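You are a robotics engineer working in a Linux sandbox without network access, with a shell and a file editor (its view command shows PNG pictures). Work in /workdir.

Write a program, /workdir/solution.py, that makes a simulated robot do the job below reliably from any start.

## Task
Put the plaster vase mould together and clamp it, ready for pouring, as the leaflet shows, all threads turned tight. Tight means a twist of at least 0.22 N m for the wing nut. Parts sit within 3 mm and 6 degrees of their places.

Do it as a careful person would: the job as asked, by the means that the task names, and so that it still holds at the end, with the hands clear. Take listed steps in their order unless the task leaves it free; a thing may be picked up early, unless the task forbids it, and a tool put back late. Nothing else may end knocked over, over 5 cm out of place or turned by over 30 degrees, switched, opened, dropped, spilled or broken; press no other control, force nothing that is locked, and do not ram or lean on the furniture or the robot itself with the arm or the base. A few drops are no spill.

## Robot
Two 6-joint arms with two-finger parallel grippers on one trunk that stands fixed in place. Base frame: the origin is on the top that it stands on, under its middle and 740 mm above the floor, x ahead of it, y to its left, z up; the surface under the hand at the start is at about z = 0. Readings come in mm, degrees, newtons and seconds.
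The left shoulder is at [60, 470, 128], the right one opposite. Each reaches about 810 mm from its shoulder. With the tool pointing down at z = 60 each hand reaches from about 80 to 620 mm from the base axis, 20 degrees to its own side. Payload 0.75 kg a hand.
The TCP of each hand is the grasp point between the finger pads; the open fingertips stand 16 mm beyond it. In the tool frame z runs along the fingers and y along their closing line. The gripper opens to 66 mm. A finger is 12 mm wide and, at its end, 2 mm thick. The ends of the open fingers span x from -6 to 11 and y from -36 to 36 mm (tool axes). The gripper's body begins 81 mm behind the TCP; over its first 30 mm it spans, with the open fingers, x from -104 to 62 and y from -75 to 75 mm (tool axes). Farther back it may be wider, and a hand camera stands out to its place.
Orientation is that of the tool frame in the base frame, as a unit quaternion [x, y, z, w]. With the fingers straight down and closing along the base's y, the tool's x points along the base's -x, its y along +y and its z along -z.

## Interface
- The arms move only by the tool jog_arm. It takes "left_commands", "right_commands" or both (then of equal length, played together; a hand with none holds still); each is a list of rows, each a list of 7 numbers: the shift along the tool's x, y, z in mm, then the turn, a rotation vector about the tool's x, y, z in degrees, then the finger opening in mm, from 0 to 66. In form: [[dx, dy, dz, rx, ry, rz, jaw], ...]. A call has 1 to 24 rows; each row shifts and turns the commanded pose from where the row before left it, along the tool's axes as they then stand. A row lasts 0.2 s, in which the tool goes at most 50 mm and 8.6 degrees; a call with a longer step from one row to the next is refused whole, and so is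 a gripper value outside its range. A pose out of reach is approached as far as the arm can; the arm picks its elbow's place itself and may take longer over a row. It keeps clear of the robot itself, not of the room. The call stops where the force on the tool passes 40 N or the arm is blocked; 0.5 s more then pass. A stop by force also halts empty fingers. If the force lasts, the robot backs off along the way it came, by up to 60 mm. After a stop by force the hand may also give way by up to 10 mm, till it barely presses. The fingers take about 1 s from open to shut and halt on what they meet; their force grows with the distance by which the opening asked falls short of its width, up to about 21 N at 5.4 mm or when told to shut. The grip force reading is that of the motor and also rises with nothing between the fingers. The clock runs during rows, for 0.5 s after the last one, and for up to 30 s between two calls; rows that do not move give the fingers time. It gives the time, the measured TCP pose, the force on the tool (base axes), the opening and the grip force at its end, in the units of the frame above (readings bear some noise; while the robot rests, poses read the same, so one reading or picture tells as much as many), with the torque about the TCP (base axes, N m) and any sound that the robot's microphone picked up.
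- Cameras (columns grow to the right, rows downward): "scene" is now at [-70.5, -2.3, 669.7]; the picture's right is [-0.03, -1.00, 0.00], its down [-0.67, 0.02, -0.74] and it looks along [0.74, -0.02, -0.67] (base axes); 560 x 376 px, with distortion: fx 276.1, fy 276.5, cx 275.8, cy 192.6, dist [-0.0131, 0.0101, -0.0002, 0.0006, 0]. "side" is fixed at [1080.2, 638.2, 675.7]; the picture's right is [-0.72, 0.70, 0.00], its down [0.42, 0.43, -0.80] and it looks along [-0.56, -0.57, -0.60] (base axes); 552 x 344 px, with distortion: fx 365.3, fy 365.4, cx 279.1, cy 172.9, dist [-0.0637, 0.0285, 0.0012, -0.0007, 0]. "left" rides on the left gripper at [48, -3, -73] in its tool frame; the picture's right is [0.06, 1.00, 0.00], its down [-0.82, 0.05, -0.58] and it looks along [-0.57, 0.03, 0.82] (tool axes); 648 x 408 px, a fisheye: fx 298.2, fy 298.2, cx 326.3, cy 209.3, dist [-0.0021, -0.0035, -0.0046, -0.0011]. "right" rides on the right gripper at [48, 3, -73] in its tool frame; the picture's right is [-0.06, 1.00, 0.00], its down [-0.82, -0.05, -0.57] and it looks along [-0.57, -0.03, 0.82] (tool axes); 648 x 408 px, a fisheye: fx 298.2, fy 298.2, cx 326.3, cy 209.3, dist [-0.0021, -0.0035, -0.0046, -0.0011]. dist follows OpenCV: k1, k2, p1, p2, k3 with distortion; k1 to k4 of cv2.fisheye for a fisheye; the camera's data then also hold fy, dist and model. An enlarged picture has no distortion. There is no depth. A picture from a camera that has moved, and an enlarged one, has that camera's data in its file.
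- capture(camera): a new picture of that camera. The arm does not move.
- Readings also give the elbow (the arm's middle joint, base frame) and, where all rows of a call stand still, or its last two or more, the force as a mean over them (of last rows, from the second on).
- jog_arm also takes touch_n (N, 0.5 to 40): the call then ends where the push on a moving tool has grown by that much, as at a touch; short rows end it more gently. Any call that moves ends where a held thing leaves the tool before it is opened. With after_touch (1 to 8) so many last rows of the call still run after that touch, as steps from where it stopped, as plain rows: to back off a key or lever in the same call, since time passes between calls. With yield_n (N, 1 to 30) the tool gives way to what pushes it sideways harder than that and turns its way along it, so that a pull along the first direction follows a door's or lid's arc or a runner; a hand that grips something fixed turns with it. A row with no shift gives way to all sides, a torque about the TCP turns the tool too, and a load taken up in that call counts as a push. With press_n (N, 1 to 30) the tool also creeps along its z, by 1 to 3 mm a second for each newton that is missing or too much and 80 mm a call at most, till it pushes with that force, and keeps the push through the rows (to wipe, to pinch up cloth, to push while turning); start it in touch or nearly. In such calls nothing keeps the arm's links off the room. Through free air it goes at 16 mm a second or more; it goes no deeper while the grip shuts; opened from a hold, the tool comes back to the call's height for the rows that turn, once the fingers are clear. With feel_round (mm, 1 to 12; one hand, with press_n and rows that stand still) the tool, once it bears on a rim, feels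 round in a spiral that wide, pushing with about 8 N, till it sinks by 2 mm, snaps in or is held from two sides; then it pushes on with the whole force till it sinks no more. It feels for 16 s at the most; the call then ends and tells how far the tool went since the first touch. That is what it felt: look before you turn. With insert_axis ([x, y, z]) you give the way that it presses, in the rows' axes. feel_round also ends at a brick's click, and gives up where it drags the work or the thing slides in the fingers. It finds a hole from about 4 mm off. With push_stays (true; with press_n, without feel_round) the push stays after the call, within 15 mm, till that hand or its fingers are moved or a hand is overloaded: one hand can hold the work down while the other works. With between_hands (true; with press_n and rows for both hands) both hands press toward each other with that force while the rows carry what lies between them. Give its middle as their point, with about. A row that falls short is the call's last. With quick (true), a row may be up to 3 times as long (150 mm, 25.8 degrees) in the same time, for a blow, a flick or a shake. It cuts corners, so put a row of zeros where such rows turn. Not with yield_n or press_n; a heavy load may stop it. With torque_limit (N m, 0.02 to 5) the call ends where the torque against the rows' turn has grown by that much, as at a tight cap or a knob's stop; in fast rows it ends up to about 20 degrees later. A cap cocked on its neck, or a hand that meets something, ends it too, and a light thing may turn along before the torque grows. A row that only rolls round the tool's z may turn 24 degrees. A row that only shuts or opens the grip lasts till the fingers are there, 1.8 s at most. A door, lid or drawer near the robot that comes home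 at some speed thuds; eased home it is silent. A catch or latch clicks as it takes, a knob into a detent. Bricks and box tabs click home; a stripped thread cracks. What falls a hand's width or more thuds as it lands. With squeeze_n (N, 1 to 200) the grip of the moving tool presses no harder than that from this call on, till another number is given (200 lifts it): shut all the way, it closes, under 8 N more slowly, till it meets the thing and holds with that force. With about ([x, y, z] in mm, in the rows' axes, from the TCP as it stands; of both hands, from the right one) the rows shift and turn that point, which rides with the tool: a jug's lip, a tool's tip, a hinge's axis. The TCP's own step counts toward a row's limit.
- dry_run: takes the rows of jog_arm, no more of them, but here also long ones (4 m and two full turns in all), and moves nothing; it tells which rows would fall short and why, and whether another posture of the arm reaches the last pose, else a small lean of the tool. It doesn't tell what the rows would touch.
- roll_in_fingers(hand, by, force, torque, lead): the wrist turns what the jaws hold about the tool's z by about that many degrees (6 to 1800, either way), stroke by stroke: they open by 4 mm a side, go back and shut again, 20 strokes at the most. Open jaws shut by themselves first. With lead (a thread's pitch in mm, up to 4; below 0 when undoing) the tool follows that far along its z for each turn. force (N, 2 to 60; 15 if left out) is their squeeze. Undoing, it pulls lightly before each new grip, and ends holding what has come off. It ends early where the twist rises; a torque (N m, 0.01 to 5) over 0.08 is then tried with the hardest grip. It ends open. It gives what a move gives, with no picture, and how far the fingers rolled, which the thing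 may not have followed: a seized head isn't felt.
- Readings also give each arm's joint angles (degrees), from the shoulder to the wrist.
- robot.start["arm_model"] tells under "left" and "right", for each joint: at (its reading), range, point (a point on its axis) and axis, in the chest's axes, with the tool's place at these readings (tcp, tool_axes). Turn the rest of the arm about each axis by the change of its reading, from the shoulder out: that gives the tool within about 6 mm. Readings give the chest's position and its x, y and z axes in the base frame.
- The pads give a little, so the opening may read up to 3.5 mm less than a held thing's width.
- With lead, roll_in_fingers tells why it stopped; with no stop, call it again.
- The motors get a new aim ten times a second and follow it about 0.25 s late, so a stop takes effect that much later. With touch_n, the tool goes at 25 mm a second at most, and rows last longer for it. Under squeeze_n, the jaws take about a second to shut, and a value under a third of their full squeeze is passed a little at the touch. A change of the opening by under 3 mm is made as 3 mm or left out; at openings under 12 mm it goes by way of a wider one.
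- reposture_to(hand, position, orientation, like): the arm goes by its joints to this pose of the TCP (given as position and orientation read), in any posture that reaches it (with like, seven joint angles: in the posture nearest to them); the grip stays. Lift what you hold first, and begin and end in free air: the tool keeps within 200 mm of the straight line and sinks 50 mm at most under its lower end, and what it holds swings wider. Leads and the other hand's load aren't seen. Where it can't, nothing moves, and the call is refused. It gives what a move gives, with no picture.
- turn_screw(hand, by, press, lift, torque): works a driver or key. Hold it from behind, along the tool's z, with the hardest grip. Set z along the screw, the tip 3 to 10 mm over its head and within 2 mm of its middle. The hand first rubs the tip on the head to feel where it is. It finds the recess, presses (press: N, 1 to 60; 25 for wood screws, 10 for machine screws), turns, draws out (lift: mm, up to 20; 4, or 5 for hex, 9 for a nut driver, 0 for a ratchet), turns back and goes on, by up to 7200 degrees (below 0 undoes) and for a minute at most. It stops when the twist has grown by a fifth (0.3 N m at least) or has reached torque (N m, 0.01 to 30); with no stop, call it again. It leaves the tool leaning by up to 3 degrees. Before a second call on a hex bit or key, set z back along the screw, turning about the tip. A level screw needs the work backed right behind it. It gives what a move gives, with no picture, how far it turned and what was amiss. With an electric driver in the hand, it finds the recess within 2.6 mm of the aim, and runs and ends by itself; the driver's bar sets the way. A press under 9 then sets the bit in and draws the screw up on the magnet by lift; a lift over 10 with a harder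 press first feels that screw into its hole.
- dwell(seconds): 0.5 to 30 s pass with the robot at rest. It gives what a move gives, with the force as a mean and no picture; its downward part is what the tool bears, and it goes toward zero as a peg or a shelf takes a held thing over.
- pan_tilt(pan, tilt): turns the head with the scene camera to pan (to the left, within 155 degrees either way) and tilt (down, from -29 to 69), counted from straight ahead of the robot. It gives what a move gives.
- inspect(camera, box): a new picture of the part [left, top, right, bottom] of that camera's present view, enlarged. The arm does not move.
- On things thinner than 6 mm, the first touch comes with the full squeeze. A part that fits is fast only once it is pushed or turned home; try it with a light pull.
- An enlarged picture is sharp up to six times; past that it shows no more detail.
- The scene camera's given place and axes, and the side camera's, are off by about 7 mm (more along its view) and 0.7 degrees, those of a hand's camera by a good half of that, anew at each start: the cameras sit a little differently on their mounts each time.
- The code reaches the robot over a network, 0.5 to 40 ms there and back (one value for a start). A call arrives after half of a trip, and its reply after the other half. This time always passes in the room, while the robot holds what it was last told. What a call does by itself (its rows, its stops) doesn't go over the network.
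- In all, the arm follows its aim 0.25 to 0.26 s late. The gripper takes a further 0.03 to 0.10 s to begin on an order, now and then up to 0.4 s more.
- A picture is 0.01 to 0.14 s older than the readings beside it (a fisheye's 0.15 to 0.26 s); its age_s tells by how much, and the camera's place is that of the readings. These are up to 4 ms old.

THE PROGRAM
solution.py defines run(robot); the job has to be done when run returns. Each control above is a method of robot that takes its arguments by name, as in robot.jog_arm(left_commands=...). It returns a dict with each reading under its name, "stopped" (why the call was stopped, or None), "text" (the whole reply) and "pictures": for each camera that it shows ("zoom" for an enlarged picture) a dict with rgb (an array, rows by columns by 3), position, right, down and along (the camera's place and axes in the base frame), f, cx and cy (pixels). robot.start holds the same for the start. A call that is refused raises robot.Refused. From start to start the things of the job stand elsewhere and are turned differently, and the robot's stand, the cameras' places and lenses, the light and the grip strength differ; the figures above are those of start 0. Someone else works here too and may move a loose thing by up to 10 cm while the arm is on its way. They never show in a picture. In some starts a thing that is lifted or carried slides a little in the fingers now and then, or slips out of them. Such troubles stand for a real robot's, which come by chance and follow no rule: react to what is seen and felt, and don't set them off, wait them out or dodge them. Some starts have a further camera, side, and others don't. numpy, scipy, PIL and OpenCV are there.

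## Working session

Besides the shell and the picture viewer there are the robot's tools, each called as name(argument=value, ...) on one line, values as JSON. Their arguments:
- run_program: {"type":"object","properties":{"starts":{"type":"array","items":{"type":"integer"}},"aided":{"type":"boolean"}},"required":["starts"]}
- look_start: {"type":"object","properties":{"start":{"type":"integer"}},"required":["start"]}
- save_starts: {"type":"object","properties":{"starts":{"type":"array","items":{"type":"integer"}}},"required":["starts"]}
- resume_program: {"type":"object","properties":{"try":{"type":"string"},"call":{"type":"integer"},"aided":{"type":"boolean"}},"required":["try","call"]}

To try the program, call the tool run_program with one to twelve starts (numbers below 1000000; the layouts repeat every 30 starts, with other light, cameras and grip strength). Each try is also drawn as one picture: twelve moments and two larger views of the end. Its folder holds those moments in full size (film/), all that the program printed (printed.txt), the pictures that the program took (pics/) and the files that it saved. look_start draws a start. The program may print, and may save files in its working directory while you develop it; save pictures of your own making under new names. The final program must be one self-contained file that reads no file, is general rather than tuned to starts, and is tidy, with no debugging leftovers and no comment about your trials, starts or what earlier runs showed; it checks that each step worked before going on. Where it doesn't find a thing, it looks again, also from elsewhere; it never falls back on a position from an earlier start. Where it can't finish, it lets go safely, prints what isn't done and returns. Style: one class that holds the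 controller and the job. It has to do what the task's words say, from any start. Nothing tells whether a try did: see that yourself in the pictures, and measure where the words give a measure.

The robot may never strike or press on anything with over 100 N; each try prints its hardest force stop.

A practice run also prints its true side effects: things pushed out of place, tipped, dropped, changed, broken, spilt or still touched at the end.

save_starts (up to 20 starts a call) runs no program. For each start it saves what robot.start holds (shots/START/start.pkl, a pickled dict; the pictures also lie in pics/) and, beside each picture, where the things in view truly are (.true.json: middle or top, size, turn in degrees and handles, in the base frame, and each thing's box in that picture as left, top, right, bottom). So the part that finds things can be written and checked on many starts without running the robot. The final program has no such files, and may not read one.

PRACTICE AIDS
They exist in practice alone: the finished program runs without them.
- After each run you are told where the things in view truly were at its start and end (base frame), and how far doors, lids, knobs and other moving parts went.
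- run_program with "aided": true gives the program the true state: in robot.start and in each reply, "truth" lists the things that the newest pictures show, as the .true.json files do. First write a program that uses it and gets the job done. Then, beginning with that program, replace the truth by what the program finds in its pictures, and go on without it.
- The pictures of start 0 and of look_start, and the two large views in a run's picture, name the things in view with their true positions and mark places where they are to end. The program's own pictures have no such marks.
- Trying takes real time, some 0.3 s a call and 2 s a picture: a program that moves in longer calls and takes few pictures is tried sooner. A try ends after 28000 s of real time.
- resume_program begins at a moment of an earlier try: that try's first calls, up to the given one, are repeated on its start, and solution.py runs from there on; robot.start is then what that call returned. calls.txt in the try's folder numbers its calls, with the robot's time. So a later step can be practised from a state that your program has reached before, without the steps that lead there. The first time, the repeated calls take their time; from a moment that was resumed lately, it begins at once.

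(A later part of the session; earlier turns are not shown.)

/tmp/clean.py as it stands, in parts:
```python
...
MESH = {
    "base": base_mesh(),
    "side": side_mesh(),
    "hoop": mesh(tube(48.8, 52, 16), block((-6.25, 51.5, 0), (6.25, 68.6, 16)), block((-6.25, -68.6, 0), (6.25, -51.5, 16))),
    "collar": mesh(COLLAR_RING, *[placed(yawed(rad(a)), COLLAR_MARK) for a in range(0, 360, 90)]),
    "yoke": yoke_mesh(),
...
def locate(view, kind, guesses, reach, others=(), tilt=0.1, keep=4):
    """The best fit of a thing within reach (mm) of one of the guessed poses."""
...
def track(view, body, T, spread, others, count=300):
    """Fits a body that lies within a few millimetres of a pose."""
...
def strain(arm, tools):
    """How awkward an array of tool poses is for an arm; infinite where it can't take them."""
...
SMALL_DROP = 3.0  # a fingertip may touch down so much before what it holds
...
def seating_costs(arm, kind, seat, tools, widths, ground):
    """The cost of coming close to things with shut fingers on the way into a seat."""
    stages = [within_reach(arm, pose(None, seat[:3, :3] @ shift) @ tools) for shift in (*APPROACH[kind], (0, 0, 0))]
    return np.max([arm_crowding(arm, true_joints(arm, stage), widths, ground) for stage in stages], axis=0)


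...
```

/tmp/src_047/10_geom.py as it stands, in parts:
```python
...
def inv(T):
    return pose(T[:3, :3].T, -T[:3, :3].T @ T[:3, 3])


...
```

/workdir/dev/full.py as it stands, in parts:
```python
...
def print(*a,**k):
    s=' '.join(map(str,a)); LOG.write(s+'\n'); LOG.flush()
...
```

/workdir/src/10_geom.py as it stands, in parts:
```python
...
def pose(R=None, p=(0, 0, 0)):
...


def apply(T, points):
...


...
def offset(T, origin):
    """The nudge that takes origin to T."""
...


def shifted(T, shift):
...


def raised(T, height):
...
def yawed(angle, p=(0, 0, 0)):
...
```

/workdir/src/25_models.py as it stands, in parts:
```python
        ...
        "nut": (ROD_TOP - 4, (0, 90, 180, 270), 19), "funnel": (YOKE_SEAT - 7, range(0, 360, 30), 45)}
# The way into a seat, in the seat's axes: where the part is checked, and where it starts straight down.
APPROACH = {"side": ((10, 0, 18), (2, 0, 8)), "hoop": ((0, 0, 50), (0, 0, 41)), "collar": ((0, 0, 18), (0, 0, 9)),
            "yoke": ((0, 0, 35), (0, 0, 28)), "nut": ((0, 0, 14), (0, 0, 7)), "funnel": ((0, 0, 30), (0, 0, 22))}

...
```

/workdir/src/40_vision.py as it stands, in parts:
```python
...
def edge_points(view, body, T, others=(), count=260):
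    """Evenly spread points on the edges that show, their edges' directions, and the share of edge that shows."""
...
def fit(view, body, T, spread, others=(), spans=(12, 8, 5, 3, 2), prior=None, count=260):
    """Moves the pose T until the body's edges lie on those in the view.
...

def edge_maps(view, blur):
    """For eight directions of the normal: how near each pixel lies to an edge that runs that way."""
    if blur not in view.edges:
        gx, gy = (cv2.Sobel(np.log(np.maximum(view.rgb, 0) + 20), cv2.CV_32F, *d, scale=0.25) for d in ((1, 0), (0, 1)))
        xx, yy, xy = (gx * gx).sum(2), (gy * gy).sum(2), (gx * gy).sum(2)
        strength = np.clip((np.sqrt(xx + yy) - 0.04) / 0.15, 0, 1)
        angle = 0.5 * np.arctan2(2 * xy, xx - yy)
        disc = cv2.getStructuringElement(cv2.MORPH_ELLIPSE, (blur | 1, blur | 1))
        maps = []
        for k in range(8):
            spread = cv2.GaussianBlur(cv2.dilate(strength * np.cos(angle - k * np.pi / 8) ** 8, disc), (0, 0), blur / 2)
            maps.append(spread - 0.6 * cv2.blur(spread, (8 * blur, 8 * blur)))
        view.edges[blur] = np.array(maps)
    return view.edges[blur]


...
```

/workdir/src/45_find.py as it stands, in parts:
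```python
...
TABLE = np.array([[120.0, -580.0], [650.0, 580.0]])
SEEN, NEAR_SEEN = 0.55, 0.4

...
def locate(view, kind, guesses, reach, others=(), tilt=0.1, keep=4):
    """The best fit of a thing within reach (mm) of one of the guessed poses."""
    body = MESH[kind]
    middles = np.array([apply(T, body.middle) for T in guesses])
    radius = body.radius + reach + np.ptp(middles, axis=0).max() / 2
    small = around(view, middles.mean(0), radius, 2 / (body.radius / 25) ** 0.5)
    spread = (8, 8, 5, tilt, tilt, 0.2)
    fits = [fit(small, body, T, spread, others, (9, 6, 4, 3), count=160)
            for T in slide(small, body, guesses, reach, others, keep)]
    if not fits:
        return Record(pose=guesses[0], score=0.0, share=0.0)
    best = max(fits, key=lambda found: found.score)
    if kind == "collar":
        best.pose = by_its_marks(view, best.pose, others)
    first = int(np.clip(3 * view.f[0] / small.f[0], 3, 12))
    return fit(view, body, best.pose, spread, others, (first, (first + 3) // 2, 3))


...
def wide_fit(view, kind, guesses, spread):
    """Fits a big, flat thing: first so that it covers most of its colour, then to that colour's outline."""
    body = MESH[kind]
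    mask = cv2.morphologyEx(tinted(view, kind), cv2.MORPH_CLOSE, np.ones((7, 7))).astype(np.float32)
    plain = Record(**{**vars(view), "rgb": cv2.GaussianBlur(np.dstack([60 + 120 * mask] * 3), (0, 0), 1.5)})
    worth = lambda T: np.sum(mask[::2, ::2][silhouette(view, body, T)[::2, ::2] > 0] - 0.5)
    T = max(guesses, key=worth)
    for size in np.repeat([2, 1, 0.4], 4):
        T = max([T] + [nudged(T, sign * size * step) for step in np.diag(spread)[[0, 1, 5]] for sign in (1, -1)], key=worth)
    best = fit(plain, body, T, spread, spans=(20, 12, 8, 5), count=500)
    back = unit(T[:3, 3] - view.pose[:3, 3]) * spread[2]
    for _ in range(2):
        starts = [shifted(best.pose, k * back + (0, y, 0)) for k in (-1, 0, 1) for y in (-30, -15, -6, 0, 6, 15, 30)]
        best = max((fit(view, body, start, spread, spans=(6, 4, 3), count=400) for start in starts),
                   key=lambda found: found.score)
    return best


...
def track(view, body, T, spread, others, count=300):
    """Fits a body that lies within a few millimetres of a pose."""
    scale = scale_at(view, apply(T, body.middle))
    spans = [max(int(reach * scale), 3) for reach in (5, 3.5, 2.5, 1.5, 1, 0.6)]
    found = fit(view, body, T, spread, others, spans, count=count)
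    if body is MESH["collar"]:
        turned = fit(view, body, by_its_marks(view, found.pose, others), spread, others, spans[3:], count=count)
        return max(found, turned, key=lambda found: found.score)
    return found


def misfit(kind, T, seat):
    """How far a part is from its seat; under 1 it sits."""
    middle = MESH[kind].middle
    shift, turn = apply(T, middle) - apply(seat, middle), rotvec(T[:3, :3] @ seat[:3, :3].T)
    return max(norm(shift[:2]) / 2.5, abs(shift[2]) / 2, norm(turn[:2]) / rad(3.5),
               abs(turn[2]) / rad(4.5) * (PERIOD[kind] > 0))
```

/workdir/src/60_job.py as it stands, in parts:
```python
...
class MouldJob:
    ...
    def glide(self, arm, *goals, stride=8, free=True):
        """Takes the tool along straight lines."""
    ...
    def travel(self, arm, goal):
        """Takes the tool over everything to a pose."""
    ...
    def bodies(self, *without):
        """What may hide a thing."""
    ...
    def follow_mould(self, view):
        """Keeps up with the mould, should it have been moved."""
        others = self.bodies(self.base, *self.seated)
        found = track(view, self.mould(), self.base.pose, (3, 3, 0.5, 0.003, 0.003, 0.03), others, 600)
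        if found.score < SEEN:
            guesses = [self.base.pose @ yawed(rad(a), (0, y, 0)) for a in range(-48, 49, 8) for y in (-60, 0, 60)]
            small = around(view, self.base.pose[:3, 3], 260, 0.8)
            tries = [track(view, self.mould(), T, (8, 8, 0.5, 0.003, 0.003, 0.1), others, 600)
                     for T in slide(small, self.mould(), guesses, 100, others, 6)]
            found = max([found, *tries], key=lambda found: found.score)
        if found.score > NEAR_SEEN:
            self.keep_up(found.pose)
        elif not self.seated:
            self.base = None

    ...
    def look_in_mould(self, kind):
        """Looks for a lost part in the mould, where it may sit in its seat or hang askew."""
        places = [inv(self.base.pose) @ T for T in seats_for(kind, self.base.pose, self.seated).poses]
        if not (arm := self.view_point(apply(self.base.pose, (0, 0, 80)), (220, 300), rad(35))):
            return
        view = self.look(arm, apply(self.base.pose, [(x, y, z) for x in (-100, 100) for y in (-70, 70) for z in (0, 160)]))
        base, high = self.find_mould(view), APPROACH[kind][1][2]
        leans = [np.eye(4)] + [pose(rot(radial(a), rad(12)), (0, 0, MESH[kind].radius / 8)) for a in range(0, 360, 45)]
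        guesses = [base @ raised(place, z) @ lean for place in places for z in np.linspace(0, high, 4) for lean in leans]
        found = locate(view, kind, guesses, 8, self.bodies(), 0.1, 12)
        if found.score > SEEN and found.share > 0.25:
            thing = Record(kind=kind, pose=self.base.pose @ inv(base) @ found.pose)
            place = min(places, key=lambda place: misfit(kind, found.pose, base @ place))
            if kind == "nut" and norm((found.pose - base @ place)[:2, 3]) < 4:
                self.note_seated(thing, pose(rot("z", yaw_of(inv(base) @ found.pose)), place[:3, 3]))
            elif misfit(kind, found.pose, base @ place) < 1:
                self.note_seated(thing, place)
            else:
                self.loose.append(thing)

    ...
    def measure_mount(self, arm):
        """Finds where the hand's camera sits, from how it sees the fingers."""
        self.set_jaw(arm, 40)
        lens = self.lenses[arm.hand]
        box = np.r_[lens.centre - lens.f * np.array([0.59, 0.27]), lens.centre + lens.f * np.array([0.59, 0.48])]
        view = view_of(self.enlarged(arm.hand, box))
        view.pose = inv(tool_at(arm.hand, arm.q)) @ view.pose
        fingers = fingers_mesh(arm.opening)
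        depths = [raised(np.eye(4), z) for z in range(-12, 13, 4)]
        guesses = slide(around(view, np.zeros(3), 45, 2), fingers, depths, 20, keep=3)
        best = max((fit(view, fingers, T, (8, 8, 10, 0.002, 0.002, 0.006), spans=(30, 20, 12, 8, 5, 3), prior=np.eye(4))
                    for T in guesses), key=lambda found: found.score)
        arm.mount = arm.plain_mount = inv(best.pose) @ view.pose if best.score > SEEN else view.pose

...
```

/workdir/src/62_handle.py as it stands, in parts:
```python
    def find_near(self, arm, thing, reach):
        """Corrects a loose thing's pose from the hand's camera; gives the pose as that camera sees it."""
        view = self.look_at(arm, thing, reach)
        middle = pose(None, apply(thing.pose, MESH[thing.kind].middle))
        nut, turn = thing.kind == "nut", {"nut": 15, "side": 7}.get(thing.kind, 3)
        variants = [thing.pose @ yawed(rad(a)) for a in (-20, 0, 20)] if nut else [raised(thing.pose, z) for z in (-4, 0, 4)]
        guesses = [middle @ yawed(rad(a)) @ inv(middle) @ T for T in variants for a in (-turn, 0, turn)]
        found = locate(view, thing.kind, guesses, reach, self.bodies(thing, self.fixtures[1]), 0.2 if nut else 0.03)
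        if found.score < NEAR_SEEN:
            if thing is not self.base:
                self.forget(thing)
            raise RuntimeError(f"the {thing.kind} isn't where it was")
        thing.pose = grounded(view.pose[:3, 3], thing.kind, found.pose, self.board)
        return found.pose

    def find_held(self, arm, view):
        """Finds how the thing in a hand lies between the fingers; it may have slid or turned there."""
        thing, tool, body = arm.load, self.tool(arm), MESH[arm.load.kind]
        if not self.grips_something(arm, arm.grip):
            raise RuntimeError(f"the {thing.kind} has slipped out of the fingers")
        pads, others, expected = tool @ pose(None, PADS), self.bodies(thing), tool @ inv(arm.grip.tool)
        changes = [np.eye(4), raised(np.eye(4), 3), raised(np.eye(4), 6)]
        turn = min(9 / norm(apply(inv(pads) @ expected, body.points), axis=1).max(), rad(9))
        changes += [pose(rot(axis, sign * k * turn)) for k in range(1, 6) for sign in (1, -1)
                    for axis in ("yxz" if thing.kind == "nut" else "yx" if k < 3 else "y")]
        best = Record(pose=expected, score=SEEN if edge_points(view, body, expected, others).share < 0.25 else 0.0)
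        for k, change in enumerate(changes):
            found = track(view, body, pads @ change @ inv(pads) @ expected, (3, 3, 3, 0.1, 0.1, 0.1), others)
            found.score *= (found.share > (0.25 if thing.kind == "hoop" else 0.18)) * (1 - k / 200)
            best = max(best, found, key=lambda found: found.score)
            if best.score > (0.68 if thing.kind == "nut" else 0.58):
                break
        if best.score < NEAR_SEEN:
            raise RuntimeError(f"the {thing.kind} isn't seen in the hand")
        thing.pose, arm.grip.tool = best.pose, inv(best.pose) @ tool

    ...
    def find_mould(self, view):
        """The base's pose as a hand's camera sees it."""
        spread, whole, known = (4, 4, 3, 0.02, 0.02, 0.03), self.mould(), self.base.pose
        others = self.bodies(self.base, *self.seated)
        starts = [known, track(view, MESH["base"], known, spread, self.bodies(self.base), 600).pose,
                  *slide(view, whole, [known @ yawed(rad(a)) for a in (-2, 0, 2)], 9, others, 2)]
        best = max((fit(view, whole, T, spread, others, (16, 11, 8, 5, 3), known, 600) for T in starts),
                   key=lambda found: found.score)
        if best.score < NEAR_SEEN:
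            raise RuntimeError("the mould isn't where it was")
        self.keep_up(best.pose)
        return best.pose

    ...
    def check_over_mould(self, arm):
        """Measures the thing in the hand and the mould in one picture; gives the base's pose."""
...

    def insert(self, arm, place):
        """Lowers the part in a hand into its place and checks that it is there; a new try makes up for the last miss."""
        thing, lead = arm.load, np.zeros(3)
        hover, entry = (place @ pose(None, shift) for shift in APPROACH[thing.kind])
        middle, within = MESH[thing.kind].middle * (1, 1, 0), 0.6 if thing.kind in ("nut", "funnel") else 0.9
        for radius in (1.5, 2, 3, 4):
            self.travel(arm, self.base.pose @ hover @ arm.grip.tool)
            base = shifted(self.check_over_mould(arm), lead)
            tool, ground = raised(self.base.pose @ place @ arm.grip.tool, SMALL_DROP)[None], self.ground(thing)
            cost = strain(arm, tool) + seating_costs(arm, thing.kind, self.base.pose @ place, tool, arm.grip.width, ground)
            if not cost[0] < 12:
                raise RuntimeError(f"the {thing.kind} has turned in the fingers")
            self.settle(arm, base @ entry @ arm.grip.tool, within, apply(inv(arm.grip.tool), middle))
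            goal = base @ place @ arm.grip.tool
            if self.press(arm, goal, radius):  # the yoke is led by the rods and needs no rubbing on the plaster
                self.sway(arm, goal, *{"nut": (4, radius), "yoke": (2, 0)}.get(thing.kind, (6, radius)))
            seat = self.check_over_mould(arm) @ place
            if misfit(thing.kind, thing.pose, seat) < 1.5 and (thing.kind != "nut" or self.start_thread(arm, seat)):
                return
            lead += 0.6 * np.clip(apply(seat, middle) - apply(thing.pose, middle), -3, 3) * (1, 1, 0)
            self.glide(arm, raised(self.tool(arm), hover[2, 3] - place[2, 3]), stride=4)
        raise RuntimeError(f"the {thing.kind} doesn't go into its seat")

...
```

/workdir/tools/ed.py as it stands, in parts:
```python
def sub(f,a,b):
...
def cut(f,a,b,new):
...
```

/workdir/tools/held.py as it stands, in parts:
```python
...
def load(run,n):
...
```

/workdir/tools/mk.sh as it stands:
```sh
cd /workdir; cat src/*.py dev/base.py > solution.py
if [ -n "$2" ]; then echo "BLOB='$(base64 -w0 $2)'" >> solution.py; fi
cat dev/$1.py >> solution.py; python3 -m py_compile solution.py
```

View /workdir/view/a.png

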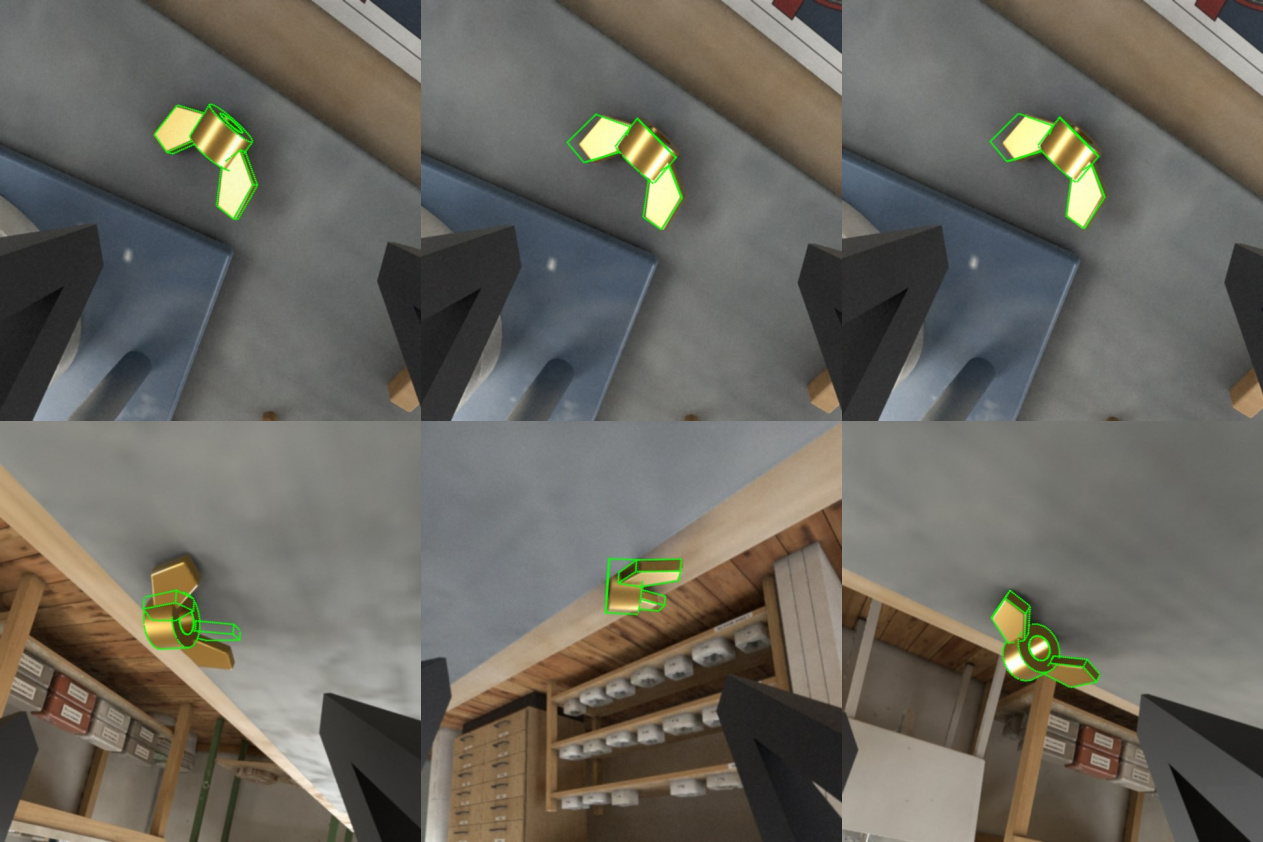

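```bash
cd /workdir; cat > /tmp/h3.py <<'E'
exec(open('/workdir/tools/held.py').read())
import glob,re,time
from multiprocessing import Pool
cases=[]
for log in sorted(glob.glob('/workdir/runs/06[2-5]_*/log.txt')):
    L=open(log).read().split('\n')
    for i,l in enumerate(L):
        m=re.match(r'\s+v(\d+) (nut|side|hoop|collar|yoke|funnel) score ([\d.]+)',l)
        if m and L[i-1].strip().startswith('plan '+m[2]) and i+1<len(L) and not L[i+1].strip().startswith('v'+m[1]) and float(m[3])<0.66: cases.append((log.split('/')[-2],int(m[1]),m[2],float(m[3])))
def guesses_for(kind,P):
    middle = pose(None, apply(P, MESH[kind].middle))
    nut, turn = kind == "nut", {"nut": 15, "side": 7}.get(kind, 3)
    variants = [P @ yawed(rad(a)) for a in (-20, 0, 20)] if nut else [raised(P, z) for z in (-4, 0, 4)]
    return [middle @ yawed(rad(a)) @ inv(middle) @ T for T in variants for a in (-turn, 0, turn)]
def one(c):
    run,n,kind,s=c; d,v=load(run,n)
    ts=[T for k,T in d['things'] if k==kind]
    P=min(ts,key=lambda T:norm(apply(T,MESH[kind].middle)-apply(d['tool'],(0,0,65))))
    others=[(MESH[k],T) for k,T in d['things'] if T is not P and k not in('board','fittings')]
    tilt=0.2 if kind=='nut' else .03
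    a=locate(v,kind,guesses_for(kind,P),20,others,tilt); t=time.time()
    b=locate(v,kind,guesses_for(kind,P),20,others,tilt,9)
    best=max(a,b,key=lambda f:f.score)
    c2=locate(v,kind,guesses_for(kind,best.pose),8,others,tilt,9)
    # single-guess restarts
    e=max((track(v,MESH[kind],T,(8,8,5,tilt,tilt,.2),others) for T in guesses_for(kind,a.pose)),key=lambda f:f.score)
    f=max((locate(v,kind,[T],20,others,tilt,1) for T in guesses_for(kind,P)),key=lambda f:f.score)
    o=lambda x:offset(x.pose,a.pose)
    return '%s v%d %s was %.2f a %.2f keep9 %.2f again %.2f tracks %.2f each %.2f'%(run,n,kind,s,a.score,b.score,c2.score,e.score,f.score)+' %s %.1fs'%(np.r_[o(f)[:3],np.degrees(o(f)[3:])],time.time()-t)
with Pool(4) as p:
    for r in p.imap(one,cases): print(r,flush=True)
E
OMP_NUM_THREADS=1 python3 /tmp/h3.py
```

```text
062_start112 v15 side was 0.58 a 0.58 keep9 0.58 again 0.57 tracks 0.60 each 0.58 [-0. -0.  0. -0.  0. -0.] 2.2s
062_start113 v37 side was 0.65 a 0.65 keep9 0.65 again 0.65 tracks 0.67 each 0.65 [-0. -0. -0.  0.  0.  0.] 2.7s
062_start115 v44 side was 0.64 a 0.64 keep9 0.64 again 0.64 tracks 0.64 each 0.64 [-0.  0.  0.  0.  0.  0.] 2.5s
062_start116 v42 side was 0.63 a 0.63 keep9 0.63 again 0.63 tracks 0.63 each 0.63 [ 0.  0. -0. -0. -0. -0.] 2.5s
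062_start117 v48 collar was 0.64 a 0.64 keep9 0.64 again 0.64 tracks 0.64 each 0.65 [ 0.   0.   0.  -0.   0.1  0. ] 2.5s
062_start118 v15 side was 0.60 a 0.60 keep9 0.60 again 0.60 tracks 0.59 each 0.60 [-0.  0.  0.  0.  0. -0.] 2.2s
062_start118 v21 side was 0.65 a 0.65 keep9 0.65 again 0.65 tracks 0.65 each 0.65 [-0. -0.  0. -0.  0.  0.] 2.1s
062_start120 v25 side was 0.63 a 0.63 keep9 0.63 again 0.63 tracks 0.62 each 0.63 [ 0.  0. -0.  0. -0. -0.] 2.1s
062_start120 v31 side was 0.65 a 0.65 keep9 0.65 again 0.65 tracks 0.65 each 0.65 [ 0. -0. -0. -0. -0.  0.] 2.1s
062_start128 v27 side was 0.46 a 0.46 keep9 0.74 again 0.74 tracks 0.46 each 0.74 [ 1.6  0.6 -6.9  1.  -2.9 -0.1] 2.3s
062_start128 v45 side was 0.58 a 0.58 keep9 0.58 again 0.58 tracks 0.60 each 0.59 [-0.  0.  0.  0.  0. -0.] 2.0s
063_start150 v25 side was 0.62 a 0.62 keep9 0.62 again 0.64 tracks 0.63 each 0.64 [-0.  0. -0.  0.  0.  0.] 2.2s
063_start155 v31 side was 0.62 a 0.62 keep9 0.61 again 0.62 tracks 0.61 each 0.62 [-0.1  0.   0.   0.   0.  -0. ] 2.1s
063_start162 v33 side was 0.57 a 0.57 keep9 0.57 again 0.57 tracks 0.61 each 0.57 [ 0. -0. -0. -0. -0.  0.] 1.8s
063_start162 v39 side was 0.62 a 0.62 keep9 0.62 again 0.62 tracks 0.65 each 0.66 [-2.1 -0.2  1.2 -0.2  1.8 -0.1] 2.3s
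063_start163 v37 side was 0.63 a 0.63 keep9 0.63 again 0.64 tracks 0.64 each 0.64 [ 0.  0.  0.  0.  0. -0.] 2.1s
063_start167 v13 nut was 0.11 a 0.11 keep9 0.11 again 0.16 tracks 0.11 each 0.11 [0. 0. 0. 0. 0. 0.] 1.9s
063_start167 v18 nut was 0.44 a 0.44 keep9 0.44 again 0.83 tracks 0.83 each 0.44 [0. 0. 0. 0. 0. 0.] 2.3s
063_start167 v19 nut was 0.59 a 0.59 keep9 0.59 again 0.59 tracks 0.92 each 0.61 [ 0.3 -0.2 -2.6 -9.3  7.3 -1.2] 2.1s
063_start167 v43 side was 0.61 a 0.61 keep9 0.61 again 0.61 tracks 0.63 each 0.61 [ 0.  0. -0.  0. -0. -0.] 2.1s
063_start168 v29 side was 0.64 a 0.64 keep9 0.64 again 0.64 tracks 0.63 each 0.64 [ 0.  0. -0.  0. -0.  0.] 2.2s
063_start174 v38 side was 0.64 a 0.64 keep9 0.64 again 0.65 tracks 0.63 each 0.65 [-0. -0.  0. -0.  0. -0.] 2.0s
063_start174 v50 collar was 0.63 a 0.63 keep9 0.63 again 0.64 tracks 0.65 each 0.64 [ 0.   0.   0.1 -0.2 -0.   0.1] 2.6s
063_start179 v26 side was 0.61 a 0.61 keep9 0.61 again 0.61 tracks 0.60 each 0.61 [ 0.1 -0.  -0.  -0.  -0.   0. ] 2.3s
063_start179 v56 collar was 0.61 a 0.61 keep9 0.60 again 0.61 tracks 0.65 each 0.64 [-0.  -0.   0.2  0.7 -0.1  0.6] 2.3s
064_start180 v25 side was 0.60 a 0.60 keep9 0.60 again 0.60 tracks 0.61 each 0.60 [ 0. -0. -0.  0. -0. -0.] 1.9s
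064_start182 v29 side was 0.65 a 0.65 keep9 0.65 again 0.64 tracks 0.65 each 0.65 [-0.  0. -0.  0. -0. -0.] 2.1s
064_start183 v81 nut was 0.10 a 0.10 keep9 0.10 again 0.13 tracks 0.11 each 0.10 [ 0. -0.  0.  0. -0. -0.] 1.9s
064_start184 v50 collar was 0.61 a 0.61 keep9 0.63 again 0.63 tracks 0.63 each 0.66 [ 0.  -0.2  0.2  1.3  0.3  1.3] 2.3s
064_start186 v23 side was 0.44 a 0.44 keep9 0.70 again 0.70 tracks 0.46 each 0.70 [ 1.7  0.4 -6.4  1.3 -2.4  0.1] 2.2s
064_start187 v31 side was 0.62 a 0.62 keep9 0.61 again 0.62 tracks 0.62 each 0.62 [-0. -0. -0. -0.  0. -0.] 2.2s
064_start188 v18 side was 0.47 a 0.47 keep9 0.79 again 0.79 tracks 0.47 each 0.79 [ 1.6  0.5 -6.7  0.8 -2.8 -0.1] 2.1s
064_start188 v24 side was 0.65 a 0.65 keep9 0.65 again 0.65 tracks 0.67 each 0.65 [-0. -0. -0. -0. -0.  0.] 2.3s
064_start190 v41 side was 0.62 a 0.62 keep9 0.62 again 0.62 tracks 0.63 each 0.62 [-0. -0.  0.  0.  0. -0.] 2.4s
064_start191 v75 collar was 0.61 a 0.61 keep9 0.61 again 0.60 tracks 0.62 each 0.66 [-0.2  0.2  0.  -0.6 -1.2 -0. ] 2.8s
065_start194 v30 side was 0.61 a 0.61 keep9 0.61 again 0.61 tracks 0.59 each 0.62 [ 0. -0. -0. -0. -0.  0.] 2.0s
065_start194 v78 nut was 0.51 a 0.51 keep9 0.51 again 0.55 tracks 0.60 each 0.71 [-1.7  0.5  3.1 23.9  4.2  4.2] 2.2s
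065_start194 v80 nut was 0.51 a 0.51 keep9 0.51 again 0.50 tracks 0.58 each 0.70 [-1.6  0.7  3.1 23.7  4.1  3.3] 2.1s
065_start194 v83 nut was 0.56 a 0.56 keep9 0.56 again 0.56 tracks 0.60 each 0.68 [-1.4  0.8  3.9 25.4  2.6  2.8] 2.1s
065_start194 v84 nut was 0.63 a 0.63 keep9 0.63 again 0.76 tracks 0.76 each 0.63 [-0.  0.  0.  0. -0. -0.] 2.2s
065_start194 v87 nut was 0.49 a 0.49 keep9 0.50 again 0.50 tracks 0.59 each 0.70 [-2.   0.8  4.5 25.6  4.3  4.9] 2.0s
065_start201 v29 side was 0.48 a 0.48 keep9 0.48 again 0.48 tracks 0.51 each 0.48 [ 0.  0. -0.  0. -0. -0.] 2.1s
065_start203 v23 side was 0.64 a 0.64 keep9 0.63 again 0.64 tracks 0.65 each 0.64 [ 0.  0. -0.  0. -0. -0.] 1.9s
065_start217 v19 side was 0.63 a 0.63 keep9 0.63 again 0.63 tracks 0.63 each 0.63 [ 0. -0. -0.  0. -0.  0.] 2.1s
065_start217 v31 side was 0.59 a 0.59 keep9 0.59 again 0.59 tracks 0.59 each 0.59 [-0. -0. -0. -0.  0. -0.] 2.0s
065_start217 v69 nut was 0.59 a 0.59 keep9 0.59 again 0.60 tracks 0.64 each 0.59 [0. 0. 0. 0. 0. 0.] 1.6s
065_start217 v70 nut was 0.63 a 0.63 keep9 0.63 again 0.64 tracks 0.63 each 0.63 [0. 0. 0. 0. 0. 0.] 1.9s
065_start219 v21 side was 0.64 a 0.64 keep9 0.64 again 0.64 tracks 0.64 each 0.64 [ 0. -0. -0. -0. -0. -0.] 1.9s
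065_start219 v41 side was 0.62 a 0.62 keep9 0.62 again 0.62 tracks 0.64 each 0.62 [-0. -0.  0. -0.  0.  0.] 2.2s
065_start220 v30 side was 0.62 a 0.62 keep9 0.62 again 0.62 tracks 0.62 each 0.62 [ 0. -0. -0.  0. -0. -0.] 2.2s
065_start231 v79 nut was 0.50 a 0.50 keep9 0.50 again 0.55 tracks 0.87 each 0.50 [-0. -0.  0. -0.  0. -0.] 1.8s
065_start247 v34 side was 0.62 a 0.62 keep9 0.62 again 0.62 tracks 0.61 each 0.62 [-0.1 -0.1 -0.  -0.1  0.1 -0. ] 1.4s
065_start247 v72 nut was 0.57 a 0.57 keep9 0.57 again 0.53 tracks 0.60 each 0.57 [-0.  0.  0.  0. -0. -0.] 0.9s
```

```bash
cd /workdir; rm -rf src_bak_065; cp -r src src_bak_065; python3 - <<'E'
import sys; sys.path.insert(0,'tools'); from ed import *
sub('src/45_find.py','''def misfit(kind, T, seat):''','''def variants(kind, T):
    """Poses a little off one in which a thing was last seen."""
    middle, turn = pose(None, apply(T, MESH[kind].middle)), {"nut": 15, "side": 7}.get(kind, 3)
    poses = [T @ yawed(rad(20 * k)) if kind == "nut" else raised(T, 4 * k) for k in (-1, 0, 1)]
    return [middle @ yawed(rad(a)) @ inv(middle) @ T for T in poses for a in (-turn, 0, turn)]


def find_again(view, kind, T, reach, others):
    """Fits a thing within reach (mm) of where it was; a middling fit is tried anew from more poses."""
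    tilt = 0.2 if kind == "nut" else 0.03
    found = locate(view, kind, variants(kind, T), reach, others, tilt)
    if found.score < WELL_SEEN:
        found = best_fit([found, *[locate(view, kind, [guess], reach, others, tilt) for guess in variants(kind, T)]])
    if found.score < WELL_SEEN:
        spread = (8, 8, 5, tilt, tilt, 0.2)
        found = best_fit([found, *[track(view, MESH[kind], guess, spread, others) for guess in variants(kind, found.pose)]])
    return found


def misfit(kind, T, seat):''')
sub('src/45_find.py','SEEN, NEAR_SEEN = 0.55, 0.4','WELL_SEEN, SEEN, NEAR_SEEN = 0.66, 0.55, 0.4')
sub('src/40_vision.py','''def edge_maps(view, blur):''','''def best_fit(fits):
    return max(fits, key=lambda found: found.score)


def edge_maps(view, blur):''')
sub('src/45_find.py','best = max(fits, key=lambda found: found.score)','best = best_fit(fits)')
sub('src/45_find.py','''        best = max((fit(view, body, start, spread, spans=(6, 4, 3), count=400) for start in starts),
                   key=lambda found: found.score)''','''        best = best_fit(fit(view, body, start, spread, spans=(6, 4, 3), count=400) for start in starts)''')
sub('src/45_find.py','return max(found, turned, key=lambda found: found.score)','return best_fit([found, turned])')
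sub('src/60_job.py','found = max([found, *tries], key=lambda found: found.score)','found = best_fit([found, *tries])')
sub('src/60_job.py','''        best = max((fit(view, fingers, T, (8, 8, 10, 0.002, 0.002, 0.006), spans=(30, 20, 12, 8, 5, 3), prior=np.eye(4))
                    for T in guesses), key=lambda found: found.score)''','''        best = best_fit(fit(view, fingers, T, (8, 8, 10, 0.002, 0.002, 0.006), spans=(30, 20, 12, 8, 5, 3), prior=np.eye(4))
                        for T in guesses)''')
sub('src/62_handle.py','best = max(best, found, key=lambda found: found.score)','best = best_fit([best, found])')
sub('src/62_handle.py','''        best = max((fit(view, whole, T, spread, others, (16, 11, 8, 5, 3), known, 600) for T in starts),
                   key=lambda found: found.score)''','''        best = best_fit(fit(view, whole, T, spread, others, (16, 11, 8, 5, 3), known, 600) for T in starts)''')
cut('src/62_handle.py','        middle = pose(None, apply(thing.pose, MESH[thing.kind].middle))\n        nut, turn','        if found.score < NEAR_SEEN:\n            if thing is not self.base','        found = find_again(view, thing.kind, thing.pose, reach, self.bodies(thing, self.fixtures[1]))\n')
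E
sed -n 1,16p src/62_handle.py; cat tools/ed.py
cat > /tmp/h4.py <<'E'
exec(open('/workdir/tools/held.py').read())
import glob,re,time
from multiprocessing import Pool
cases=[]
for log in sorted(glob.glob('/workdir/runs/06[3-5]_*/log.txt')):
    L=open(log).read().split('\n')
    for i,l in enumerate(L):
        m=re.match(r'\s+v(\d+) side score ([\d.]+)',l)
        if m and L[i+1].strip().startswith('misfit') and L[i+2].startswith('CHECK'): cases.append((log.split('/')[-2],int(m[1])))
def one(c):
    run,n=c; d,v=load(run,n); out=[]
    base=[T for k,T in d['things'] if k=='base'][0]
    S=[T for k,T in d['things'] if k=='side' and norm(T[:2,3]-base[:2,3])<6]
    B=track(v,MESH['base'],base,(4,4,3,.02,.02,.03),[(MESH['side'],T) for T in S],600).pose
    for T in S[:-1]:
        others=[(MESH[k],X) for k,X in d['things'] if X is not T and k!='board']
        P=B@inv(base)@T
        f=track(v,MESH['side'],P,(2,2,2,.04,.04,.04),others); out.append((f.score,f.share,misfit('side',f.pose,P),run,n))
    return out
with Pool(4) as p: R=sum(p.map(one,cases),[])
R.sort()
print(len(R))
for r in R[:25]: print('%.2f %.2f %.2f'%r[:3],*r[3:])
print(sorted(round(r[2],2) for r in R)[-15:], np.percentile([r[1] for r in R],[0,5,25,50]))
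E
OMP_NUM_THREADS=1 python3 /tmp/h4.py
```

```text
    def find_near(self, arm, thing, reach):
        """Corrects a loose thing's pose from the hand's camera; gives the pose as that camera sees it."""
        view = self.look_at(arm, thing, reach)
        found = find_again(view, thing.kind, thing.pose, reach, self.bodies(thing, self.fixtures[1]))
        if found.score < NEAR_SEEN:
            if thing is not self.base:
                self.forget(thing)
            raise RuntimeError(f"the {thing.kind} isn't where it was")
        thing.pose = grounded(view.pose[:3, 3], thing.kind, found.pose, self.board)
        return found.pose

    def find_held(self, arm, view):
        """Finds how the thing in a hand lies between the fingers; it may have slid or turned there."""
        thing, tool, body = arm.load, self.tool(arm), MESH[arm.load.kind]
        if not self.grips_something(arm, arm.grip):
def sub(f,a,b):
    f='/workdir/'+f; s=open(f).read(); assert s.count(a)==1,(f,a,s.count(a)); open(f,'w').write(s.replace(a,b))
def cut(f,a,b,new):
    "replaces from the text a up to (not including) the text b"
    f='/workdir/'+f; s=open(f).read(); assert s.count(a)==1,(f,a,s.count(a)); i=s.index(a); j=s.index(b,i+1) if b else len(s); open(f,'w').write(s[:i]+new+s[j:])
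210
0.54 0.34 0.20 064_start188 37
0.55 0.85 0.20 065_start196 44
0.56 0.37 0.70 065_start201 46
0.57 0.90 0.36 063_start174 27
0.57 0.86 0.40 063_start163 41
0.59 0.47 0.24 065_start196 44
0.59 0.87 0.32 065_start220 49
0.60 0.84 0.33 064_start182 48
0.60 0.32 0.33 063_start171 46
0.61 0.63 0.15 065_start217 35
0.62 0.84 0.20 064_start188 46
0.62 0.51 0.21 065_start247 38
0.62 0.46 0.39 064_start188 46
0.62 0.92 0.39 064_start181 41
0.63 0.77 0.39 063_start171 46
0.63 0.97 0.28 063_start179 48
0.63 0.69 0.30 064_start181 35
0.64 0.62 0.14 063_start171 40
0.65 0.63 0.13 063_start150 35
0.65 0.62 0.09 063_start171 34
0.65 0.30 0.19 063_start167 35
0.65 0.30 0.14 063_start179 36
0.66 0.92 0.48 065_start219 45
0.66 0.63 0.65 065_start231 34
0.66 0.84 0.20 064_start183 41
[np.float64(0.49), np.float64(0.49), np.float64(0.51), np.float64(0.53), np.float64(0.58), np.float64(0.6), np.float64(0.6), np.float64(0.61), np.float64(0.62), np.float64(0.65), np.float64(0.66), np.float64(0.7), np.float64(0.79), np.float64(0.93), np.float64(1.02)] [0.2 0.3 0.4 0.5]
```

```bash
cd /workdir; cat >> /tmp/h4.py <<'E'
print([r for r in R if r[3]=='065_start201'])
E
sed -i 's/06\[3-5\]_\*/065_start201/' /tmp/h4.py; OMP_NUM_THREADS=1 python3 /tmp/h4.py | tail -8
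```

```text
3
0.56 0.37 0.70 065_start201 46
0.67 0.63 0.12 065_start201 33
0.76 0.76 0.17 065_start201 46
[np.float64(0.12), np.float64(0.17), np.float64(0.7)] [0.4 0.4 0.5 0.6]
[(np.float64(0.5608127048096053), np.float64(0.37), np.float64(0.6972171914136841), '065_start201', 46), (np.float64(0.6745001371494054), np.float64(0.6333333333333333), np.float64(0.12461576148428925), '065_start201', 33), (np.float64(0.7587060194047783), np.float64(0.76), np.float64(0.17413901160570075), '065_start201', 46)]
```

```bash
cd /workdir; python3 - <<'E'
import sys; sys.path.insert(0,'tools'); from ed import *
sub('src/62_handle.py','''        hover, entry = (place @ pose(None, shift) for shift in APPROACH[thing.kind])
''','''        *stations, entry = (place @ pose(None, shift) for shift in APPROACH[thing.kind])
''')
sub('src/62_handle.py','''            self.travel(arm, self.base.pose @ hover @ arm.grip.tool)
            base = shifted(self.check_over_mould(arm), lead)
            tool, ground = raised(self.base.pose @ place @ arm.grip.tool, SMALL_DROP)[None], self.ground(thing)
            cost = strain(arm, tool) + seating_costs(arm, thing.kind, self.base.pose @ place, tool, arm.grip.width, ground)
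            if not cost[0] < 12:
                raise RuntimeError(f"the {thing.kind} has turned in the fingers")
''','''            self.travel(arm, self.base.pose @ stations[0] @ arm.grip.tool)
            base = self.check_way_in(arm, place)
            for above, below in zip(stations, stations[1:]):
                self.glide(arm, base @ above @ arm.grip.tool)
                self.glide(arm, base @ below @ arm.grip.tool, stride=7)
                base = self.check_way_in(arm, place)
            base = shifted(base, lead)
''')
sub('src/62_handle.py','raised(self.tool(arm), hover[2, 3] - place[2, 3])','raised(self.tool(arm), stations[-1][2, 3] - place[2, 3])')
sub('src/62_handle.py','''    def insert(self, arm, place):''','''    def check_way_in(self, arm, place):
        """Makes sure that the part in a hand can go into its place as it is held; gives the base's pose."""
        base, thing = self.check_over_mould(arm), arm.load
        seat, ground = self.base.pose @ place, self.ground(thing)
        tool = raised(seat @ arm.grip.tool, SMALL_DROP)[None]
        if not (strain(arm, tool) + seating_costs(arm, thing.kind, seat, tool, arm.grip.width, ground))[0] < 12:
            raise RuntimeError(f"the {thing.kind} has turned in the fingers")
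        return base

    def insert(self, arm, place):''')
sub('src/25_models.py','''# The way into a seat, in the seat's axes: where the part is checked, and where it starts straight down.
APPROACH = {"side": ((10, 0, 18), (2, 0, 8)), "hoop": ((0, 0, 50), (0, 0, 41)), "collar": ((0, 0, 18), (0, 0, 9)),
            "yoke": ((0, 0, 35), (0, 0, 28)), "nut": ((0, 0, 14), (0, 0, 7)), "funnel": ((0, 0, 30), (0, 0, 22))}''',
'''# The way into a seat, in the seat's axes: the stations where the part is checked, and where it starts straight down.
APPROACH = {"side": ((11, 0, 88), (11, 0, 18), (2, 0, 8)), "hoop": ((0, 0, 50), (0, 0, 41)),
            "collar": ((0, 0, 18), (0, 0, 9)), "yoke": ((0, 0, 35), (0, 0, 28)),
            "nut": ((0, 0, 14), (0, 0, 7)), "funnel": ((0, 0, 30), (0, 0, 22))}''')
sub('src/60_job.py','APPROACH[kind][1][2]','APPROACH[kind][-1][2]')
E
grep -n APPROACH src/*.py dev/*.py | cut -c1-140; cat dev/full.py; grep -n "def insert" -A32 src/62_handle.py
```

```text
src/25_models.py:91:APPROACH = {"side": ((11, 0, 88), (11, 0, 18), (2, 0, 8)), "hoop": ((0, 0, 50), (0, 0, 41)),
src/55_plan.py:66:    stages = [within_reach(arm, pose(None, seat[:3, :3] @ shift) @ tools) for shift in (*APPROACH[kind], (0, 0, 0))]
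src/60_job.py:308:        base, high = self.find_mould(view), APPROACH[kind][-1][2]
src/62_handle.py:152:        *stations, entry = (place @ pose(None, shift) for shift in APPROACH[thing.kind])
dev/t7.py:3:    hover, entry = (place @ pose(None, shift) for shift in APPROACH[thing.kind])
dev/t9.py:6:    hover, entry = (place @ pose(None, shift) for shift in APPROACH['nut'])
for _n in ('stand_up','draw_base','fit_part','tighten','look_around','look_in_mould','calibrate','set_down'): traced(_n)
_adv=MouldJob.advance
def advance(self):
    if self.base: 
        self.steps=getattr(self,'steps',0)+1; checkpoint(self,self.steps)
    return _adv(self)
MouldJob.advance=advance
_fm=MouldJob.find_missing
def find_missing(self,view):
    n={id(t) for t in self.things()}; _fm(self,view)
    new=[f'{t.kind[:2]}({t.pose[0,3]:.0f},{t.pose[1,3]:.0f},{np.degrees(yaw_of(t.pose)):.0f}/{np.degrees(lean_of(t.pose)):.0f})' for t in self.things() if id(t) not in n]
    if new: print('   new',*new)
    if any(map(self.missing,COUNT)): print('   MISSING',[k for k in COUNT if self.missing(k)])
MouldJob.find_missing=find_missing
_ov=MouldJob.overview
def overview(self):
    v=_ov(self); SHOTS[0]+=1; v.n=SHOTS[0]; v.items=[]; v.quiet=True
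    self.last_view=None
    pickle.dump(dict(rgb=np.clip(v.rgb,0,255).astype(np.uint8),pose=v.pose,f=v.f,centre=v.centre,grey=v.grey,things=[(t.kind,t.pose) for t in self.things()]),open(f'v{v.n:03d}.pkl','wb'))
    return v
MouldJob.overview=overview
_logged=logged
def logged(view,body,T0,r,others):
    if getattr(view,'quiet',False) and r.score>.62 and any(m is body for m in MESH.values()): return
    _logged(view,body,T0,r,others)
_gp=grip_for_pull
def grip_for_pull(arms,base,rod,shift,ground):
    m=_gp(arms,base,rod,shift,ground); print('   pull',rod,shift,m and (m.arm.hand,round(m.cost,1),round(np.degrees(np.pi-lean_of(base@m.grip.tool))))); return m
import builtins,sys,traceback
LOG=open('log.txt','w'); SHORT=[]
def print(*a,**k):
    s=' '.join(map(str,a)); LOG.write(s+'\n'); LOG.flush()
    if s.startswith(('Trouble','Not done','The mould')) or 'SOUND' in s: builtins.print(s[:110],flush=True)
def run(robot):
    job=MouldJob(robot)
    if 'BLOB' in globals():
        restore(job,BLOB)
    job.work()
149:    def insert(self, arm, place):
150-        """Lowers the part in a hand into its place and checks that it is there; a new try makes up for the last miss."""
151-        thing, lead = arm.load, np.zeros(3)
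152-        *stations, entry = (place @ pose(None, shift) for shift in APPROACH[thing.kind])
153-        middle, within = MESH[thing.kind].middle * (1, 1, 0), 0.6 if thing.kind in ("nut", "funnel") else 0.9
154-        for radius in (1.5, 2, 3, 4):
155-            self.travel(arm, self.base.pose @ stations[0] @ arm.grip.tool)
156-            base = self.check_way_in(arm, place)
157-            for above, below in zip(stations, stations[1:]):
158-                self.glide(arm, base @ above @ arm.grip.tool)
159-                self.glide(arm, base @ below @ arm.grip.tool, stride=7)
160-                base = self.check_way_in(arm, place)
161-            base = shifted(base, lead)
162-            self.settle(arm, base @ entry @ arm.grip.tool, within, apply(inv(arm.grip.tool), middle))
163-            goal = base @ place @ arm.grip.tool
164-            if self.press(arm, goal, radius):  # the yoke is led by the rods and needs no rubbing on the plaster
165-                self.sway(arm, goal, *{"nut": (4, radius), "yoke": (2, 0)}.get(thing.kind, (6, radius)))
166-            seat = self.check_over_mould(arm) @ place
167-            if misfit(thing.kind, thing.pose, seat) < 1.5 and (thing.kind != "nut" or self.start_thread(arm, seat)):
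168-                return
169-            lead += 0.6 * np.clip(apply(seat, middle) - apply(thing.pose, middle), -3, 3) * (1, 1, 0)
170-            self.glide(arm, raised(self.tool(arm), stations[-1][2, 3] - place[2, 3]), stride=4)
171-        raise RuntimeError(f"the {thing.kind} doesn't go into its seat")
172-
173-    def seat(self, arm, target):
174-        """Puts the part in a hand into the mould and checks that it stays there."""
175-        thing, place = arm.load, inv(self.base.pose) @ target
176-        if thing.kind == "nut":
177-            place = place @ yawed(true_joints(arm, target @ arm.grip.tool)[5] + rad(150))
178-        self.insert(arm, place)
179-        if thing.kind == "yoke":  # let go at once, as easing off would drag it along the rods
180-            self.set_jaw(arm, arm.grip.opening)
181-        if thing.kind == "nut":
```

```bash
cd /workdir; python3 - <<'E'
import sys; sys.path.insert(0,'tools'); from ed import *
sub('src/25_models.py','((11, 0, 88), (11, 0, 18), (2, 0, 8))','((10, 0, 88), (10, 0, 18), (2, 0, 8))')
sub('src/62_handle.py','''                self.glide(arm, base @ above @ arm.grip.tool)
                self.glide(arm, base @ below @ arm.grip.tool, stride=7)
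''','''                self.glide(arm, *[base @ station @ arm.grip.tool for station in (above, above, below)], stride=6)
''')
E
cat > /tmp/h5.py <<'E'
exec(open('/workdir/tools/held.py').read())
import glob,re,time,os
from multiprocessing import Pool
cases=[]
for log in sorted(glob.glob('/workdir/runs/06[4-5]_*/log.txt')):
    L=open(log).read().split('\n')
    for i,l in enumerate(L):
        m=re.match(r'\s+v(\d+) (nut|side|hoop|collar|yoke|funnel) score ([\d.]+)',l)
        if m and 0.4<float(m[3])<0.68 and (L[i+1].strip().startswith('v'+m[1]+' base') or (L[i+1].strip().startswith('plan') and 'closed' in ''.join(L[i-4:i]))): cases.append((log.split('/')[-2],int(m[1]),m[2],float(m[3])))
def one(c):
    run,n,kind,s=c; d,v=load(run,n)
    d2=pickle.load(open(f'/workdir/runs/{run}/v{n+1:03d}.pkl','rb'))
    ts=[T for k,T in d2['things'] if k==kind]
    if not ts: return ''
    P=min(ts,key=lambda T:norm(apply(T,MESH[kind].middle)-apply(d['tool'],(0,0,25))))
    others=[(MESH[k],T) for k,T in d2['things'] if T is not P and k!='board']
    sp=(3,3,3,.1,.1,.1); body=MESH[kind]
    a=track(v,body,P,sp,others)
    R=d['tool'][:3,:3]
    b=best_fit([track(v,body,shifted(P,R@np.array(sh)),sp,others) for sh in ((-3,0,3),(3,0,3),(-3,0,-3),(3,0,-3))])
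    M=pose(None,body.middle); o=lambda x:(lambda d:np.r_[d[:3],np.degrees(d[3:])])(offset(x.pose@M,P@M))
    return '%s v%d %s was %.2f again %.2f %s shifts %.2f %s'%(run,n,kind,s,a.score,o(a),b.score,o(b)) if max(a.score,b.score)>s+.05 else ''
print(len(cases))
with Pool(4) as p:
    for r in p.imap(one,cases):
        if r: print(r,flush=True)
E
OMP_NUM_THREADS=1 python3 /tmp/h5.py
```

```text
77
065_start194 v46 hoop was 0.61 again 0.67 [ 0.3 -2.9 -1.2 -0.4  0.2 -0.6] shifts 0.66 [ 0.3 -3.1 -1.2 -0.4  0.2 -0.6]
065_start201 v36 side was 0.60 again 0.76 [ 0.7 -0.7 -2.1  0.3 -0.2  1.7] shifts 0.76 [ 0.7 -0.7 -2.2  0.1 -0.2  1.6]
065_start203 v78 nut was 0.67 again 0.69 [ 0.1 -0.3 -0.6  0.8 -1.5  0.8] shifts 0.78 [ 0.3  1.6  1.   2.2 -4.   0.7]
065_start220 v43 side was 0.59 again 0.60 [-0.  -0.1  0.2 -0.9 -0.1 -0.4] shifts 0.89 [ 0.3  1.  -0.5 -1.  -0.1 -2. ]
```

```bash
cd /workdir; python3 - <<'E'
import sys; sys.path.insert(0,'tools'); from ed import *
cut('src/62_handle.py','        best = Record(pose=expected, score=SEEN if edge_points','        if best.score < NEAR_SEEN:\n            raise RuntimeError(f"the {thing.kind} isn\'t seen in the hand")','''
        def fitted(T, worth=1.0):
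            found = track(view, body, T, (3, 3, 3, 0.1, 0.1, 0.1), others)
            found.score *= worth * (found.share > (0.25 if thing.kind == "hoop" else 0.18))
            return found

        best = Record(pose=expected, score=SEEN if edge_points(view, body, expected, others).share < 0.25 else 0.0)
        for k, change in enumerate(changes):
            best = best_fit([best, fitted(pads @ change @ inv(pads) @ expected, 1 - k / 200)])
            if best.score > (0.68 if thing.kind == "nut" else 0.58):
                break
        if best.score < WELL_SEEN:
            best = best_fit([best, fitted(best.pose, 0.95)])
''')
E
sed -n 13,45p src/62_handle.py; sh tools/mk.sh full; awk 'length>125' src/*.py
```

```text
    def find_held(self, arm, view):
        """Finds how the thing in a hand lies between the fingers; it may have slid or turned there."""
        thing, tool, body = arm.load, self.tool(arm), MESH[arm.load.kind]
        if not self.grips_something(arm, arm.grip):
            raise RuntimeError(f"the {thing.kind} has slipped out of the fingers")
        pads, others, expected = tool @ pose(None, PADS), self.bodies(thing), tool @ inv(arm.grip.tool)
        changes = [np.eye(4), raised(np.eye(4), 3), raised(np.eye(4), 6)]
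        turn = min(9 / norm(apply(inv(pads) @ expected, body.points), axis=1).max(), rad(9))
        changes += [pose(rot(axis, sign * k * turn)) for k in range(1, 6) for sign in (1, -1)
                    for axis in ("yxz" if thing.kind == "nut" else "yx" if k < 3 else "y")]

        def fitted(T, worth=1.0):
            found = track(view, body, T, (3, 3, 3, 0.1, 0.1, 0.1), others)
            found.score *= worth * (found.share > (0.25 if thing.kind == "hoop" else 0.18))
            return found

        best = Record(pose=expected, score=SEEN if edge_points(view, body, expected, others).share < 0.25 else 0.0)
        for k, change in enumerate(changes):
            best = best_fit([best, fitted(pads @ change @ inv(pads) @ expected, 1 - k / 200)])
            if best.score > (0.68 if thing.kind == "nut" else 0.58):
                break
        if best.score < WELL_SEEN:
            best = best_fit([best, fitted(best.pose, 0.95)])
        if best.score < NEAR_SEEN:
            raise RuntimeError(f"the {thing.kind} isn't seen in the hand")
        thing.pose, arm.grip.tool = best.pose, inv(best.pose) @ tool

    def held_points(self, arm):
        return apply(self.tool(arm) @ inv(arm.grip.tool), MESH[arm.load.kind].points)

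    def find_mould(self, view):
        """The base's pose as a hand's camera sees it."""
        spread, whole, known = (4, 4, 3, 0.02, 0.02, 0.03), self.mould(), self.base.pose
```

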